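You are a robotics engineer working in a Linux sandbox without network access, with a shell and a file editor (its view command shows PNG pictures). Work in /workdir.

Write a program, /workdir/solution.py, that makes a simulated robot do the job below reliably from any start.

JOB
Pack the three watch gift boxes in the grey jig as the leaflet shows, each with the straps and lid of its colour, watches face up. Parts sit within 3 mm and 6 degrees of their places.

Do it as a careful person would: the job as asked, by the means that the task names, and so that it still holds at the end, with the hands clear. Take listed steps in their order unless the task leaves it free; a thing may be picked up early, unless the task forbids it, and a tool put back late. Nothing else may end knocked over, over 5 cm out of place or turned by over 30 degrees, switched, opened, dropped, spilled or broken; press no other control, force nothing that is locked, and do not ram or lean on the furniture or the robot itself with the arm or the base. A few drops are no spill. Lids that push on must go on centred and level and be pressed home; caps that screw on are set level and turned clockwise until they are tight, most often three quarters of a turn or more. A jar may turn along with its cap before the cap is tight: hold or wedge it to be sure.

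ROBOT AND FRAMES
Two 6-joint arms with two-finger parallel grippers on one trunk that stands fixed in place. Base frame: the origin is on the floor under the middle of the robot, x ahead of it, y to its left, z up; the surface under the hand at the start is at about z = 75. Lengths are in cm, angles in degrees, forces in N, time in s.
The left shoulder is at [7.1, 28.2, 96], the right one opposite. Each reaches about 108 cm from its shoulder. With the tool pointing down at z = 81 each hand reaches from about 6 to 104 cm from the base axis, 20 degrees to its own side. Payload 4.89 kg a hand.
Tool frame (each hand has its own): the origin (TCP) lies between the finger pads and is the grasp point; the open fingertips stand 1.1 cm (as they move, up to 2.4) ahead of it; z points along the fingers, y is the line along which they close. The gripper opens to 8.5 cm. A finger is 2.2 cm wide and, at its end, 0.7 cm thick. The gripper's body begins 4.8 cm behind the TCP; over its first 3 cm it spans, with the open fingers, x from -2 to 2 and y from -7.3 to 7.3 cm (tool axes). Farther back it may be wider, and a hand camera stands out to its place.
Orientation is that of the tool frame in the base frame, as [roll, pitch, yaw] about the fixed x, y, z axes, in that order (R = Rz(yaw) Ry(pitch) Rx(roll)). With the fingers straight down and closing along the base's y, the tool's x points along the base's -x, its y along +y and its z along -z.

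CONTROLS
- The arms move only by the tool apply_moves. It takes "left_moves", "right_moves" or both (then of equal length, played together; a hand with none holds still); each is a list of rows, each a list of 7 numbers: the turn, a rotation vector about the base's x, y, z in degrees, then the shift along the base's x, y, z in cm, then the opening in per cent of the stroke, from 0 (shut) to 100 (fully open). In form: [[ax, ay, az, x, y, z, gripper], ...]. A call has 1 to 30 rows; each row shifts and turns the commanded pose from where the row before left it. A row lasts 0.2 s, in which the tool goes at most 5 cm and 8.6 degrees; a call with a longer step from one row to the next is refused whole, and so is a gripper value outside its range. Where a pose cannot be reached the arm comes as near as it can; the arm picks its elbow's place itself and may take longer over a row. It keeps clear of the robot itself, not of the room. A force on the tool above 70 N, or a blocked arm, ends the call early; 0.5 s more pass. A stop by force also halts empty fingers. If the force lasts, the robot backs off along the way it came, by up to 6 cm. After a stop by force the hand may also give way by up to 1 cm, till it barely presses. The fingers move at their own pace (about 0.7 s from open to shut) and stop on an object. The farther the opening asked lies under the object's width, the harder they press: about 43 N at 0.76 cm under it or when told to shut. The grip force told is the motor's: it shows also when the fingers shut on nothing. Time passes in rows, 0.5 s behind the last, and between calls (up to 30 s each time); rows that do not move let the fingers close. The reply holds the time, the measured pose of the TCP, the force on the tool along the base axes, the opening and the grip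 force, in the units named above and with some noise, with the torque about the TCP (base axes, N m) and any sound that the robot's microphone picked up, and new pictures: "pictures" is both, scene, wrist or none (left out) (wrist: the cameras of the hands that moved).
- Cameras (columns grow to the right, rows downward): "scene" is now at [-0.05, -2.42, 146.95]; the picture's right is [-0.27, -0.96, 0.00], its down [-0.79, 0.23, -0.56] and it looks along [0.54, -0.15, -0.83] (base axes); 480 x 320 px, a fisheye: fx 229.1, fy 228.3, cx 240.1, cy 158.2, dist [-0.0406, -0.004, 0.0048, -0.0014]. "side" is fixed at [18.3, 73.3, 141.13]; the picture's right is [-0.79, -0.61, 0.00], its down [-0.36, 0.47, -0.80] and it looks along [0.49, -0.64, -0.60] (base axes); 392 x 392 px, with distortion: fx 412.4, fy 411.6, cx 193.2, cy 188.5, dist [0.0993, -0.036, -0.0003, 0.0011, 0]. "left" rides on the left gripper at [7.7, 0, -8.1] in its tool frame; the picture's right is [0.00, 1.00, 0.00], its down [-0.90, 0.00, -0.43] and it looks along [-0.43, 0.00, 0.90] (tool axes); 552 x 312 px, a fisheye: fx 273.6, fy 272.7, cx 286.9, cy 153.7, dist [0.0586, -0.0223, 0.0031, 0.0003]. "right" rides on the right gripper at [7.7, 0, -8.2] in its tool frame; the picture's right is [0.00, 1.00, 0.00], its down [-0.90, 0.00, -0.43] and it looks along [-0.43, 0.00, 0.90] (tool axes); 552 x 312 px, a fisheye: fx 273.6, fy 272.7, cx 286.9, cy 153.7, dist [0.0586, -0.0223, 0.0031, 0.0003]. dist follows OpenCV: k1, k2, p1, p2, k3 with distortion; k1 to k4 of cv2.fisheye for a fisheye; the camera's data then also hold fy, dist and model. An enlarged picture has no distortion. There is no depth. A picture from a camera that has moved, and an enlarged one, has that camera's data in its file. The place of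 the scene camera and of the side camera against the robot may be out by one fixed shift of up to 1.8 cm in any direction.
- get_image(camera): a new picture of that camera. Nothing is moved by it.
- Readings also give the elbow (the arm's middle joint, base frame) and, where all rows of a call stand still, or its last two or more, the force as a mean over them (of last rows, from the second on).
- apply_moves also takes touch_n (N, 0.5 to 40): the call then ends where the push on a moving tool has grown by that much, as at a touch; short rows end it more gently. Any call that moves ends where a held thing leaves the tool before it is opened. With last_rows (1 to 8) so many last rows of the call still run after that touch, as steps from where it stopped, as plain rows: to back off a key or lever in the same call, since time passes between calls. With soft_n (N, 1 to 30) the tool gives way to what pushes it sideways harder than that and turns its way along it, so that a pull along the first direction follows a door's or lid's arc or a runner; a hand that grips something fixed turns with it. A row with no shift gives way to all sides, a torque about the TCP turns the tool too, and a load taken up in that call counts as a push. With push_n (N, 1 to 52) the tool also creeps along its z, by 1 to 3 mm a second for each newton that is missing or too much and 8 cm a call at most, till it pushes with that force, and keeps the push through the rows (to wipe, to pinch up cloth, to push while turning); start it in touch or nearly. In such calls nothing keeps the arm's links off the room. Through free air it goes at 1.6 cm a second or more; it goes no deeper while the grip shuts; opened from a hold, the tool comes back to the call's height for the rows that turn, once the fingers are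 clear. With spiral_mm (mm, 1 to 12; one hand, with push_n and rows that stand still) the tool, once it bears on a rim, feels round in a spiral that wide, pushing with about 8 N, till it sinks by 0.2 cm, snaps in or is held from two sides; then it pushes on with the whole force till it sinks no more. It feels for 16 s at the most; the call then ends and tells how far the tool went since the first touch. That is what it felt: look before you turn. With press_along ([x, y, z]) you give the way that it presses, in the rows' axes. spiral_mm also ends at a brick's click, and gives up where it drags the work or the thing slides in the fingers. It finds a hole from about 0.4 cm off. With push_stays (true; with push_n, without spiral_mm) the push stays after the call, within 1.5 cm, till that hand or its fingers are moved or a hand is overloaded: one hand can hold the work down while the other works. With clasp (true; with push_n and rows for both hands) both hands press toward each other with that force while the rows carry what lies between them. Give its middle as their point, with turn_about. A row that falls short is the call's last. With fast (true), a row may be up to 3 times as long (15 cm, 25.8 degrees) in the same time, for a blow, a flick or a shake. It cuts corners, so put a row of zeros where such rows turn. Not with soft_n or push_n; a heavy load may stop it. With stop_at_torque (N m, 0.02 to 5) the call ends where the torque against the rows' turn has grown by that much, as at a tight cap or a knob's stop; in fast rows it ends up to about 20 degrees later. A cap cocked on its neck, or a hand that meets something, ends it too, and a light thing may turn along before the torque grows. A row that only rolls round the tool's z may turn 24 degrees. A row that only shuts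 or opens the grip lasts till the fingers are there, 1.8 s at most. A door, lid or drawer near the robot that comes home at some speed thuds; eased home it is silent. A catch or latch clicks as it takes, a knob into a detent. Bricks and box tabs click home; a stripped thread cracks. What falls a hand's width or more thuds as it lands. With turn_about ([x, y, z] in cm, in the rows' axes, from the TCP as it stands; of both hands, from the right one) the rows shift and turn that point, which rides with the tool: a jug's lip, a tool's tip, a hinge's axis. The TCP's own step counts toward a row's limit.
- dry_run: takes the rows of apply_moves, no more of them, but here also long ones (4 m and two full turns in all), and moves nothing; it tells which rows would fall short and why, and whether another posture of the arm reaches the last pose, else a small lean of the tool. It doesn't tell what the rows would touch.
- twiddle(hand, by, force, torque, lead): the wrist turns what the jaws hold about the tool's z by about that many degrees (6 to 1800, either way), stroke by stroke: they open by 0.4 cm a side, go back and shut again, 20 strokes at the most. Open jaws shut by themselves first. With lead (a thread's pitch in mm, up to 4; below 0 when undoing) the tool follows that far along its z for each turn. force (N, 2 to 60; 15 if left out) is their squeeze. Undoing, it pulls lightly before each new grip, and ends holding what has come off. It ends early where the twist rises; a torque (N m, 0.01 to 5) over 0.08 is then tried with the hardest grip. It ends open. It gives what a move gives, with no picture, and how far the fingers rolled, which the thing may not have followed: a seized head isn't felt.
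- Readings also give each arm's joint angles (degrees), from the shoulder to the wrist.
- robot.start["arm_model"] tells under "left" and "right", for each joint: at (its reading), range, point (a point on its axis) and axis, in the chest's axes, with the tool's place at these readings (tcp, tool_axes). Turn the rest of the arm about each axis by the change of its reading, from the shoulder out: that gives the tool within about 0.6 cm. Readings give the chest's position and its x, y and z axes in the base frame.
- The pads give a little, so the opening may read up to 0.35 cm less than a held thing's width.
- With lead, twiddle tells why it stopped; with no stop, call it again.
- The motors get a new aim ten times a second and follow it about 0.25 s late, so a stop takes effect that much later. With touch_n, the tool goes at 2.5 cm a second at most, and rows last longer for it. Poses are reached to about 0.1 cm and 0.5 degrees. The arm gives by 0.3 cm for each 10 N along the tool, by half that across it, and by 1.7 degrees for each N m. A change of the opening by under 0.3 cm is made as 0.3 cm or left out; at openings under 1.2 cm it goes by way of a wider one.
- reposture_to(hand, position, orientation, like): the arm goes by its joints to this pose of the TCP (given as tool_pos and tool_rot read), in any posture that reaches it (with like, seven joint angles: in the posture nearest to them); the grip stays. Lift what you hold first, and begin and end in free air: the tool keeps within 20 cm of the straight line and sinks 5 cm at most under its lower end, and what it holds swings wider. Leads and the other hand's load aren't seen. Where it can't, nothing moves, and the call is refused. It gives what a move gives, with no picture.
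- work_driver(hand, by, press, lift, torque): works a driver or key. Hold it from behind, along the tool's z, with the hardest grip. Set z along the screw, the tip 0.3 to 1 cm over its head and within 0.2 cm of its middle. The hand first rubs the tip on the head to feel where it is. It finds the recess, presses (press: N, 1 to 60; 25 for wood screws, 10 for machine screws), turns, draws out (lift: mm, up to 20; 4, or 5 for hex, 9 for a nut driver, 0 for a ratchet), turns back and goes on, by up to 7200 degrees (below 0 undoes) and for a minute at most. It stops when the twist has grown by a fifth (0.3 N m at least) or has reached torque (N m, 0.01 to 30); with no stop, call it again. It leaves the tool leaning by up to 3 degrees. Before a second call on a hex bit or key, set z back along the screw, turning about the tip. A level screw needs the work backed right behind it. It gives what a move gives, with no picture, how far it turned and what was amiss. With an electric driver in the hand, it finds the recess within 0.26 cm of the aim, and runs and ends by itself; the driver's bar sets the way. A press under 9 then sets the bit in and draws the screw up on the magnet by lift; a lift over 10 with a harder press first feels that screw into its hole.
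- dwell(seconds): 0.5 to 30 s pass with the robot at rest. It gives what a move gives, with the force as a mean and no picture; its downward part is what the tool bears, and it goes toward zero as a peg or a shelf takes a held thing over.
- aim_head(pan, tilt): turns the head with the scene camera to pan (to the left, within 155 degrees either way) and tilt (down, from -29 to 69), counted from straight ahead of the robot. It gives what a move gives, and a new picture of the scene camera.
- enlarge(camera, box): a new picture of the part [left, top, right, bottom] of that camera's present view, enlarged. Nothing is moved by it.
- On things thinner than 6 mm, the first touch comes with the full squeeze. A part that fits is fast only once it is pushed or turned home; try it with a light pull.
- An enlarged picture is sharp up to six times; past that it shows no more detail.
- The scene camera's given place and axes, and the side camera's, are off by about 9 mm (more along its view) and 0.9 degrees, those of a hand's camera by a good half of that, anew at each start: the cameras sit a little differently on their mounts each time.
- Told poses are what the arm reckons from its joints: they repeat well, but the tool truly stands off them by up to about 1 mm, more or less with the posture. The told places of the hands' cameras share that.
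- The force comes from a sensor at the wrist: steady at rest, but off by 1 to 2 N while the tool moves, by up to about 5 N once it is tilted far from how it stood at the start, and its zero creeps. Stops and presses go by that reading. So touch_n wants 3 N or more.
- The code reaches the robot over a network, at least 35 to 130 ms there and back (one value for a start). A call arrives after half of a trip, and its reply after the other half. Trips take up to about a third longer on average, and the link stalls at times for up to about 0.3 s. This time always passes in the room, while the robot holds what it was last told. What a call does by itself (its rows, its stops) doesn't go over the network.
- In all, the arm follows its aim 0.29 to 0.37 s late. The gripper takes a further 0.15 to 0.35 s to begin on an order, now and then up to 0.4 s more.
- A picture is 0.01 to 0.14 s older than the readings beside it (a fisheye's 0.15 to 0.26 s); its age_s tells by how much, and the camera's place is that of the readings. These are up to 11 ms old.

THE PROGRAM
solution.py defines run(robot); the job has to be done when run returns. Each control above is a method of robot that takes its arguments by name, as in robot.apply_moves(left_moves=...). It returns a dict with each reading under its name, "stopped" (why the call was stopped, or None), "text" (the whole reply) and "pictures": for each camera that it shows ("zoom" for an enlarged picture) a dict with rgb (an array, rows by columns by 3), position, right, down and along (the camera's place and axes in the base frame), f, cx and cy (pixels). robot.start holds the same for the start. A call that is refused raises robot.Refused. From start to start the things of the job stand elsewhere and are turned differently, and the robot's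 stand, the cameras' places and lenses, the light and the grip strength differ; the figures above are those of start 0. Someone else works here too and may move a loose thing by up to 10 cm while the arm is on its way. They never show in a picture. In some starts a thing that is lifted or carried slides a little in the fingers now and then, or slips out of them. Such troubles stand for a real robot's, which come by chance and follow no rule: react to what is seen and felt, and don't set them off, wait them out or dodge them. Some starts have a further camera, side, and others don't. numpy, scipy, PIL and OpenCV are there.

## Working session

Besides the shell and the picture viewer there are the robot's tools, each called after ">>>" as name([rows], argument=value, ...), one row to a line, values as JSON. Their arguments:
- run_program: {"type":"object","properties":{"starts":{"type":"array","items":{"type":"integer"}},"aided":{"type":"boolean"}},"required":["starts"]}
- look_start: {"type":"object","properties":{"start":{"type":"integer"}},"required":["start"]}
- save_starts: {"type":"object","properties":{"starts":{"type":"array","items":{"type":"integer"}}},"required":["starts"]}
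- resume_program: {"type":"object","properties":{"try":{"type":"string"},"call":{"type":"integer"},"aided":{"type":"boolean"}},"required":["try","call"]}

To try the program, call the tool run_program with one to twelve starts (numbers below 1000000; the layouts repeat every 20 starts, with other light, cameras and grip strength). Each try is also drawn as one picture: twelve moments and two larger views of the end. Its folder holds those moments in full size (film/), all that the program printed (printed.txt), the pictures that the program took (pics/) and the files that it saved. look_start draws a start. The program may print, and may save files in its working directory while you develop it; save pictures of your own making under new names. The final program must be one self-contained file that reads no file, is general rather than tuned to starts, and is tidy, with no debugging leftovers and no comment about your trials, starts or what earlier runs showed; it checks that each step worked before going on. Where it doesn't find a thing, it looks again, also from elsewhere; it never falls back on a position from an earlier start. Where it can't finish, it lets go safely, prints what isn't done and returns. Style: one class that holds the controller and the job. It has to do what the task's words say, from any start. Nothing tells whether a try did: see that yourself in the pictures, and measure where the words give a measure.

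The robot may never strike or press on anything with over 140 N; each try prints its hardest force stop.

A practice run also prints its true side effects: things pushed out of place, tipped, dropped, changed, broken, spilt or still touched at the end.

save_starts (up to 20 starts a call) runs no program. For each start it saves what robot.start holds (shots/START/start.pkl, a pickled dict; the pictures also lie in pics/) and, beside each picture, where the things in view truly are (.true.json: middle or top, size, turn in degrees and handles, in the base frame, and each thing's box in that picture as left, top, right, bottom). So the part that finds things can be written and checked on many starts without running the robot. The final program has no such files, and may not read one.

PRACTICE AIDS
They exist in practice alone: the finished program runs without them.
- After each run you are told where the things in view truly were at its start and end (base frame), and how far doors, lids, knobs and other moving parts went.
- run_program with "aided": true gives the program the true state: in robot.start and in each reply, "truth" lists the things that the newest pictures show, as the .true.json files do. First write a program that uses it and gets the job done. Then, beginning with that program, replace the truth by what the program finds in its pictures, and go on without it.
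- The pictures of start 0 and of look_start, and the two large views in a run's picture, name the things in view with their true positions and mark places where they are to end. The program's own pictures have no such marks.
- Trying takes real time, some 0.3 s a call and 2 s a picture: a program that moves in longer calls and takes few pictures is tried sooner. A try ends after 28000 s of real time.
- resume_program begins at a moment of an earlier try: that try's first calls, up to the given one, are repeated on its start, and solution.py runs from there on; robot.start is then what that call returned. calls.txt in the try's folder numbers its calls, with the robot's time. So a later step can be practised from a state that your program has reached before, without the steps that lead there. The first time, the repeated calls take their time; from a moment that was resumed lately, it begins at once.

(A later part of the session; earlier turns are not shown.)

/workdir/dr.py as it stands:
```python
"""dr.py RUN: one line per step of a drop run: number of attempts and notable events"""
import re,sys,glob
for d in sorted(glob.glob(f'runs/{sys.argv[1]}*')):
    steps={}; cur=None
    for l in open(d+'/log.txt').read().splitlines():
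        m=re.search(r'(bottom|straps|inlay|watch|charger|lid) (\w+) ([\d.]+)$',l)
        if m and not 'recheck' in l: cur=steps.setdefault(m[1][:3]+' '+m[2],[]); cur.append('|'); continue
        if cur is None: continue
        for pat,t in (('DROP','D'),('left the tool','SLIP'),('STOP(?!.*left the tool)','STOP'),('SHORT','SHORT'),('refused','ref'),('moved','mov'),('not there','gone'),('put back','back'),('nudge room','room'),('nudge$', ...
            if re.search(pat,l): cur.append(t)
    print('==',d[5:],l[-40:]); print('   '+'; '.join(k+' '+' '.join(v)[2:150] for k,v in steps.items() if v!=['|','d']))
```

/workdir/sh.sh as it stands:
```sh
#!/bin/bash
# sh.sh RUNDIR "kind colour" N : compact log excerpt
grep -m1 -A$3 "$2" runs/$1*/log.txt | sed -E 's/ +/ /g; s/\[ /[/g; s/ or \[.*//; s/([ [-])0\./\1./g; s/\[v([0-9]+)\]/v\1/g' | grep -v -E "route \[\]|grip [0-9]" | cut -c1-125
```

>>> run_program(starts=[330,335,341,343], aided=true)

```text
start 330: the program ran to its end; ended at 1635 s after 951 calls; force stops 0; side effects: none; picture: runs/031_start330/film.png
truly, at the start (base frame, cm): black box bottom middle [36.3, 41.9, 75.9], turned 20.0 degrees; black strap pack middle [51.9, -48.3, 75.5], turned -52.0 degrees; brown box inlay middle [68.9, -17.4, 76.0], turned -78.0 degrees; finished smartwatch middle [44.8, 15.2, 75.6], turned 11.0 degrees; round white charger middle [36.7, 10.1, 75.5], turned -23.0 degrees; black box lid middle [62.9, 53.3, 76.2], turned 136.0 degrees; pink box bottom middle [43.8, 55.6, 75.9], turned -104.0 degrees; pink strap pack middle [39.7, -14.3, 75.5], turned 20.0 degrees; brown box inlay middle [54.5, -24.0, 76.0], turned 112.0 degrees; finished smartwatch middle [39.1, 0.0, 75.6], turned -152.0 degrees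; round white charger middle [32.2, 0.1, 75.5], turned -116.0 degrees; pink box lid middle [55.8, 26.3, 76.2], turned 86.0 degrees; blue box bottom middle [38.4, 26.8, 75.9], turned 155.0 degrees; blue strap pack middle [39.3, -32.8, 75.5], turned 113.0 degrees; brown box inlay middle [71.1, -42.6, 76.0], turned 18.0 degrees; finished smartwatch middle [46.1, -3.6, 75.6], turned -75.0 degrees
truly, at the end (base frame, cm): 
Not done: the lid of the pink box

start 335: the program ran to its end; ended at 1642 s after 981 calls; force stops 0; side effects: none; picture: runs/031_start335/film.png
truly, at the start (base frame, cm): black box bottom middle [54.8, 24.0, 75.9], turned 172.0 degrees; black strap pack middle [47.3, -58.6, 75.5], turned -118.0 degrees; brown box inlay middle [69.7, -32.1, 76.0], turned 92.0 degrees; finished smartwatch middle [50.2, -5.6, 75.6], turned -29.0 degrees; round white charger middle [48.0, -15.3, 75.5], turned -129.0 degrees; black box lid middle [80.2, 33.1, 76.2], turned -94.0 degrees; pink box bottom middle [55.9, 42.4, 75.9], turned 127.0 degrees; pink strap pack middle [45.8, -30.3, 75.5], turned 81.0 degrees; brown box inlay middle [63.6, -45.3, 76.0], turned -95.0 degrees; finished smartwatch middle [41.8, -8.2, 75.6], turned -132.0 degrees; round white charger middle [41.6, -15.0, 75.5], turned -10.0 degrees; pink box lid middle [66.7, 11.3, 76.2], turned 51.0 degrees; blue box bottom middle [44.8, 6.1, 75.9], turned -67.0 degrees; blue strap pack middle [51.1, -45.7, 75.5], turned -150.0 degrees; brown box inlay middle [76.8, -57.5, 76.0], turned -137.0 degrees; finished smartwatch middle [41.5, -39.2, 75.6], turned 81.0 degrees
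truly, at the end (base frame, cm): black box bottom middle [62.5, -0.5, 76.5], turned 90.0 degrees; black strap pack middle [62.5, -0.5, 76.3], turned -90.0 degrees; brown box inlay middle [62.6, -10.0, 77.8], turned -90.0 degrees; finished smartwatch middle [65.0, -10.1, 78.9], turned -91.0 degrees; round white charger middle [59.6, -19.5, 78.9], turned -34.0 degrees; black box lid middle [62.5, -0.6, 78.7], turned -90.0 degrees; pink box bottom middle [62.6, -10.0, 76.5], turned 90.0 degrees; pink strap pack middle [62.6, -10.1, 76.3], turned -90.0 degrees; brown box inlay middle [62.5, -0.6, 77.8], turned -90.0 degrees; finished smartwatch middle [64.9, -0.6, 78.9], turned -90.0 degrees; round white charger middle [59.5, -0.6, 78.9], turned -12.0 degrees; pink box lid middle [62.6, -10.0, 78.7], turned 90.0 degrees; blue box bottom middle [62.6, -19.5, 76.5], turned -90.0 degrees; blue strap pack middle [62.6, -19.4, 76.3], turned -90.0 degrees; brown box inlay middle [62.5, -19.5, 77.8], turned -90.0 degrees; finished smartwatch middle [65.0, -19.5, 78.9], turned -90.0 degrees
Not done: the charger of the blue box
Not done: the lid of the blue box

start 341: the program ran to its end; ended at 1904 s after 1103 calls; force stops 0; side effects: none; picture: runs/031_start341/film.png
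truly, at the start (base frame, cm): black box bottom middle [45.1, 31.8, 75.9], turned -89.0 degrees; black strap pack middle [57.0, -42.3, 75.5], turned -150.0 degrees; brown box inlay middle [69.3, -20.6, 76.0], turned 124.0 degrees; finished smartwatch middle [59.9, 23.2, 75.6], turned -140.0 degrees; round white charger middle [42.5, 7.4, 75.5], turned -159.0 degrees; black box lid middle [81.1, 37.8, 76.2], turned -78.0 degrees; pink box bottom middle [49.7, 45.6, 75.9], turned -85.0 degrees; pink strap pack middle [44.8, -23.4, 75.5], turned -89.0 degrees; brown box inlay middle [65.9, -30.3, 76.0], turned -91.0 degrees; finished smartwatch middle [41.6, -14.3, 75.6], turned -41.0 degrees; round white charger middle [48.4, 6.5, 75.5], turned 102.0 degrees; pink box lid middle [73.8, 17.0, 76.2], turned -173.0 degrees; blue box bottom middle [48.0, 20.2, 75.9], turned -97.0 degrees; blue strap pack middle [46.1, -31.5, 75.5], turned -84.0 degrees; brown box inlay middle [78.8, -41.0, 76.0], turned 141.0 degrees; finished smartwatch middle [47.9, -4.3, 75.6], turned 171.0 degrees
truly, at the end (base frame, cm): 
Not done: the watch of the pink box
Not done: the charger of the pink box
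Not done: the lid of the pink box

start 343: the program ran to its end; ended at 1536 s after 872 calls; force stops 0; side effects: none; picture: runs/031_start343/film.png
truly, at the start (base frame, cm): black box bottom middle [61.4, 31.1, 75.9], turned -91.0 degrees; black strap pack middle [60.6, -43.0, 75.5], turned -77.0 degrees; brown box inlay middle [80.0, -21.3, 76.0], turned -69.0 degrees; finished smartwatch middle [61.0, -17.1, 75.6], turned -146.0 degrees; round white charger middle [57.0, 11.8, 75.5], turned 137.0 degrees; black box lid middle [88.8, 44.3, 76.2], turned -84.0 degrees; pink box bottom middle [68.3, 49.5, 75.9], turned 52.0 degrees; pink strap pack middle [62.3, -23.9, 75.5], turned -91.0 degrees; brown box inlay middle [87.2, -33.9, 76.0], turned 114.0 degrees; finished smartwatch middle [58.9, -5.6, 75.6], turned -8.0 degrees; round white charger middle [88.7, -12.3, 75.5], turned 38.0 degrees; pink box lid middle [78.3, 21.2, 76.2], turned -88.0 degrees; blue box bottom middle [65.3, 18.8, 75.9], turned 8.0 degrees; blue strap pack middle [63.6, -33.2, 75.5], turned -105.0 degrees; brown box inlay middle [81.8, -46.4, 76.0], turned -41.0 degrees; finished smartwatch middle [61.7, 3.6, 75.6], turned -91.0 degrees
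truly, at the end (base frame, cm): black box bottom middle [77.5, 9.5, 76.5], turned -89.0 degrees; black strap pack middle [77.4, 9.5, 76.3], turned -89.0 degrees; brown box inlay middle [77.4, 0.0, 77.8], turned -90.0 degrees; finished smartwatch middle [79.9, -9.5, 78.9], turned -90.0 degrees; round white charger middle [74.5, 0.0, 78.9], turned 138.0 degrees; black box lid middle [77.4, 9.6, 78.7], turned -89.0 degrees; pink box bottom middle [77.4, 0.0, 76.5], turned 90.0 degrees; pink strap pack middle [77.5, 0.0, 76.3], turned -90.0 degrees; brown box inlay middle [77.6, -9.5, 77.8], turned -90.0 degrees; finished smartwatch middle [79.8, 9.6, 78.9], turned -89.0 degrees; round white charger middle [74.5, 9.5, 78.9], turned 27.0 degrees; pink box lid middle [77.4, 0.0, 78.7], turned -89.0 degrees; blue box bottom middle [77.6, -9.5, 76.5], turned 90.0 degrees; blue strap pack middle [77.5, -9.5, 76.3], turned -90.0 degrees; brown box inlay middle [77.4, 9.5, 77.8], turned -89.0 degrees; finished smartwatch middle [79.8, 0.0, 78.9], turned -89.0 degrees
All three boxes are packed.
```

```bash
cd /workdir && export OMP_NUM_THREADS=1; python3 dr.py 031; grep -c DROP runs/031*/log.txt; python3 - <<'E'
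import cv2,numpy as np
ims=[cv2.imread(f'runs/031_start{s}/film.png')[600:,:640] for s in (330,335,341)]
cv2.imwrite('v.png',np.hstack([cv2.resize(i[60:330,120:560],None,fx=1.15,fy=1.15) for i in ims]))
E
```

```text
== 031_start330 Not done: the lid of the pink box
   bot pink D askew | d; bot blue D askew | d; str black D askew | SLIP askew | d; str pink D askew | d; str blue SLIP flat | d; inl pink D askew | d; inl blue D askew | d tipped d tipped d; wat black D askew | d; wat blue gone | D askew; cha pink D flat | d; cha blue D flat | d; lid pink D - - - - - |; lid blue D askew | d
== 031_start335 Not done: the lid of the blue box
   bot black D askew | d; bot pink D askew | d; bot blue D askew | d; str black D askew | d; str pink D askew | d; inl black D askew | d; inl pink D askew | d; wat black D askew | d; wat pink D askew | d; wat blue D flat | d; cha black D flat | d; cha pink D flat | d; cha blue D flat | d - - - - - |; lid black D askew | d d; lid pink D askew | d
== 031_start341 Not done: the lid of the pink box
   bot black mov d; str black D askew | d; str pink D askew | d; inl black D askew | d; inl pink D askew | d; inl blue D flat | d; wat pink D askew | d | ref mov ref room askew | mov | mov ref mov mov | ref room askew | gone askew | ref | ref room askew | ref | d d askew | gone askew; wat blue D askew | mov ref mov | d d d askew | mov mov ref mov | ref room askew | d d d d d d d d d d back flat | d askew; cha black D flat | d; lid blue D askew | d
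== 031_start343 All three boxes are packed.
   bot black D askew | d; bot pink D askew | d; str blue D askew | d drag drag; inl black D askew | d; inl pink D askew | d; inl blue D askew | d; wat black D flat | d; cha black D flat | d; cha pink D flat | d; cha blue D flat | d; lid black D askew | d d; lid pink D askew | d
runs/031_start330/log.txt:12
runs/031_start335/log.txt:15
runs/031_start341/log.txt:9
runs/031_start343/log.txt:12
```

View /workdir/v.png

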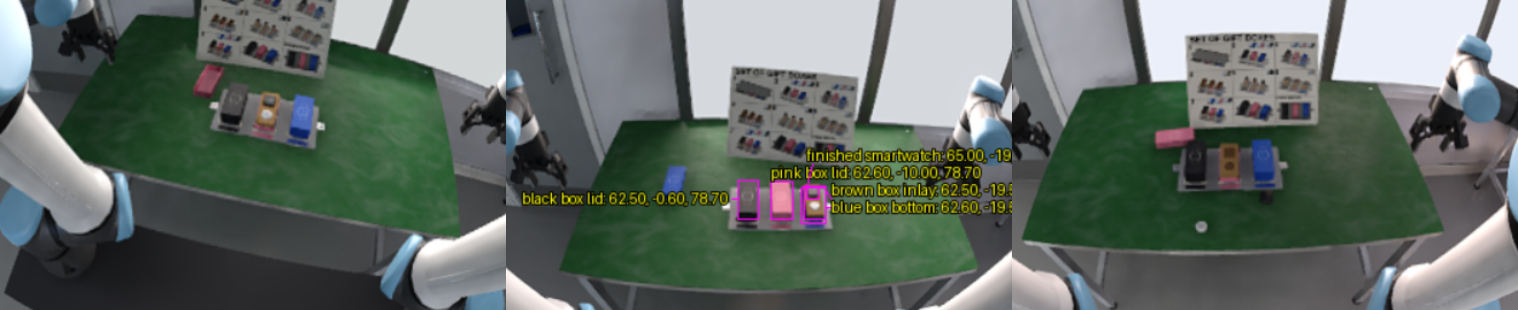

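```bash
cd /workdir && export OMP_NUM_THREADS=1; ./sh.sh 031_start335 "charger blue" 22; ./sh.sh 031_start330 "lid pink" 8; ./sh.sh 031_start341 "watch pink" 100 | cut -c1-150
```

```text
charger blue 1125.8
 v288 seen right [47.98 -15.36 74.98 -. ] .69 .69 grasp [. . .] 3.9 -.8
 v290 first [.01 -.01 . -. . -. ] .75
 route [[-10.0, -9.0]]
 DROP stray ('charger', 'blue') [53.2 -19.5 83.4]
 v291 v292 v293 stray upright ([50.2, -20.7, 75.0, -45.1, .0, .0], .51, np.float64(0.48), True) [54.6 -19.5]
charger blue 1154.8
 v294 seen right [50.12 -20.68 74.98 -. ] .6 .6 grasp [. . .] 3.9 -.8
 v296 first [-.05 -.02 -. . . . ] .45
 v297 held [. . . -. . -.] .4
 v298 base [-. -.02 .02] .72 .3
 down [.03 .05 .37 .19 . -.1 ] short .31 False [.9, -.2, .2] 17.8
 v299 held [. . . . . -.] .45
 v300 v301 v302 v303 level [.08 .03 -.06 -. -.07 -.02] .46 free [.08 .03 -.06 -. -.18 -.03] .46
 inspect [.08 .03 -.06 -. -.07 -.02] .46 None
 v304 v305 v306 v307 level [.12 .06 -.13 . -.36 .15] .48 free [.12 .07 -.13 -. -.55 .18] .48
 inspect [.12 .06 -.13 . -.36 .15] .48 None
 v308 v309 v310 stray upright None [59.5 -19.5]
 v311 v312 v313 stray upright None [48.5 -19.5]
 v314 v315 v316 stray upright None [70.5 -19.5]
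lid pink 1256.7
 v308 seen left [55.75 26.33 74.95 -3.55] .82 .82 grasp [. -. .] 6.5 -.8
 v310 first [.07 . . .49 -.16 -.04] .64
 route [[9.0, 17.0], [9.0, .0]]
 DROP stray ('lid', 'pink') [66.5 16.2 83.9]
 v311 v312 v313 stray upright None [66.5 14.7]
 v314 v315 v316 stray upright None [55.5 14.7]
 v317 v318 v319 stray upright None [77.5 14.7]
watch pink 736.3
 v143 seen left [47.94 -4.3 75.06 -99.46] .72 .95 grasp [. -. .] 4.3 .7
 v145 first [.02 .01 .04 .04 -.3 -.01] .7
 route [[-10.0, .0]]
 DROP stray ('watch', 'pink') [61.7 .1 83. ]
 v146 v147 v148 stray upright ([59.8, .0, 78.9, .3, -.1, -.7], .79, .56, False) [61.3 .1]
watch pink 769.0
 v149 seen left [59.76 .05 78.96 .38 .09 -.18] .79 1.56 grasp [. -. .] 4.3 -.4
 v151 first [.06 . .01 -.06 -.29 .01] .78
 v152 held [-. . . -. .01 . ] .75
 v153 base [.02 -. .07] .77 .3
 down [.04 .03 .11 .2 -.2 -.07] short .1 False [.3, -1.1, .7] 17.4
 v154 held [-. -. . .01 -.03 . ] .75
 v155 v156 v157 v158 level [.04 .03 .04 .33 .03 .07] .65 free [-.05 .03 .19 .47 .9 -.07] .65
 inspect [.04 .03 .04 .33 .03 .07] .65 .92
 base [.01 .01 .03] .75 1.0
 recheck watch black
 v159 v160 v161 v162 level [-.11 .04 .18 .24 .58 -.2 ] .68 free [-.12 .04 .19 .19 .81 -.26] .68
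 inspect [-.11 .04 .18 .24 .58 -.2 ] .68 .92
 base [. . .03] .71 1.0
 recheck watch pink
 v163 v164 v165 v166 level [-.04 . .17 .13 .67 -.26] .66 free [-.05 -. .18 .1 .84 -.36] .66
 inspect [-.04 . .17 .13 .67 -.26] .66 .92
 base [.01 -.02 -.02] .72 1.0
 recheck inlay blue
 v167 level [-.07 . .02 .1 .06 .09] .87 free [-.07 . .02 .1 .06 .18] .87
 inspect [-.07 . .02 .1 .06 .09] .87 .93
watch blue 820.4
 v168 seen right [41.71 -14.21 75.06 48.57] .78 .95 grasp [. -. .] 4.3 -.3
 v170 first [.05 -.02 -.02 .27 -.19 -. ] .74
 route [[-10.0, -10.0]]
 DROP stray ('watch', 'blue') [54. -9.5 83. ]
 v171 v172 v173 stray upright ([64.7, .1, 79.4, -4.3, -13.4, 2.3], .41, .23, False) [55.5 -9.5]
watch blue 850.0
 v174 seen right [64.62 .11 79.22 .43 -10.09 3.18] .41 1.23 grasp [-. . .] 4.3 5.1
 v175 moved [-.42 -.08 -.01 -2.17] .48
 v176 seen right [64.71 .02 79.13 -.12 -7.5 1.9 ] .41 1.23 grasp [. . 12.] 4.3 8.4
 refused [.04 -.04 .07 .22 .11 -. ]
 v178 seen right [64.95 .12 79.12 -1.04 -8.38 3.41] .41 1.23 grasp [-. -. -6.] 4.3 7.6
 v179 moved [-.45 -.09 -.14 1.1 ] .49
 v180 seen right [64.68 .07 79.02 .1 -4.21 1.56] .41 1.23 grasp [-. -90. .] 5.3 11.4
watch blue 879.5
 v181 seen left [64.74 .15 78.91 .69 -3.31 1.51] .41 .73 grasp [. -90. .] 5.3 8.3
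 v182 seen left [64.91 .17 78.82 .83 -1.3 -.91] .41 .73 grasp [. -90. .] 5.3 8.5
 v184 first [.06 .02 .03 .11 .03 .01] .57
 route [[10.0, .0], [10.0, -10.0]]
 v185 held [-. -.02 -.02 .04 .01 -.03] .56
 v186 base [-.04 -. -.05] .7 .3
 down [.04 .08 .87 .23 -.12 .07] short .29 True [.1, -1.1, 2.7] 18.0
 v187 held [-. -.02 -.01 -.08 . -.1 ] .54
 v188 base [-.02 .01 .02] .68 .3
 down [.07 .01 .82 .13 -.53 .46] short .28 True [.6, -.3, 1.8] 18.3
 v189 held [-. -.01 -.01 -.13 . -.15] .52
 v190 base [.04 .06 .12] .68 .3
 down [-.01 .06 .4 -.02 .02 .36] short .27 False [.3, -.2, 2.8] 18.4
 v191 held [-. .01 -. -.01 .01 -.1 ] .59
 v192 v193 v194 v195 level [.12 -.19 -.05 -.43 -.41 -.09] .61 free [.1 -.19 -.02 -.52 -.24 -.27] .59
 inspect [.12 -.19 -.05 -.43 -.41 -.09] .61 .93
 base [.05 -.1 -.39] .67 1.0
 recheck watch black
 v196 v197 v198 v199 level [-.03 .04 .04 .11 -.28 -.7 ] .63 free [-.03 .03 .04 -.04 -.39 -1.49] .63
 inspect [-.03 .04 .04 .11 -.28 -.7 ] .63 .93
 base [-. .02 -.02] .71 1.0
 recheck watch pink
 v200 v201 v202 v203 level [.18 .02 .05 .06 .03 .38] .29 free [.34 -.06 -.21 .46 -.67 1.43] .31
 inspect [.18 .02 .05 .06 .03 .38] .29 None
 v204 v205 v206 v207 level [.14 .12 .09 .08 -.07 -.03] .31 free [.14 .13 .09 .27 -.35 .72] .31
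 inspect [.14 .12 .09 .08 -.07 -.03] .31 None
 v208 v209 v210 stray upright ([64.9, -9.5, 79.8, -1.1, 2.7, -7.7], .56, .35, False) [64.8 .1]
 recheck watch blue
 v211 v212 v213 v214 level [.08 -.08 -.07 -.05 -.46 .28] .58 free [.04 -.07 .01 .13 -.14 .79] .56
 inspect [.08 -.08 -.07 -.05 -.46 .28] .58 .94
 base [. -. .01] .58 1.0
watch pink 976.2
 v215 seen right [64.69 -9.49 79.74 -.65 2.81 -8.35] .56 1.35 grasp [. . .] 4.3 2.3
 refused [.02 .04 -.03 -.12 .21 .16]
 v217 seen right [64.65 -9.49 79.72 -.66 2.71 -8.41] .56 1.35 grasp [-. -. -12.] 4.3 5.6
 v218 moved [.35 -.04 -.17 -3.08] .36
 v219 seen right [64.24 -9.49 79.71 -.5 2.79 -8.94] .56 1.35 grasp [-. . -6.] 4.3 3.9
 refused [-.07 -.01 -. .27 -.01 -.14]
 v221 seen right [64.32 -9.47 79.7 -.88 3.41 -8.45] .56 1.35 grasp [-1. . -24.] 4.3 8.4
 nudge room [1.5 -. ] [60.8 -9.4 82.4 -.9 . . ]
 v222 v223 v224 stray upright ([65.2, -9.2, 79.8, .4, -.8, 23.9], .44, .21, False) [65.8 -9.5]
watch pink 1022.1
 v225 seen right [64.97 -9.44 79.73 .19 -2.1 23.51] .44 1.21 grasp [-. -90. -12.] 5.3 8.1
 v226 moved [.17 .29 . -.43] .55
 v227 seen right [65.1 -9.25 79.84 -.27 -.28 23.66] .44 1.21 grasp [. . .] 4.3 7.1
 v228 seen right [64.68 -9.55 79.72 -.7 -1.09 23.18] .44 1.21 grasp [. 90. 12.] 5.3 8.1
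 v229 seen right [65.13 -9.88 79.49 -.28 -.57 21.93] .44 1.21 grasp [. -. .] 4.3 2.5
watch pink 1049.6
 v230 seen right [64.68 -9.91 79.77 -.45 .23 19.81] .44 .71 grasp [. . .] 4.3 .6
```

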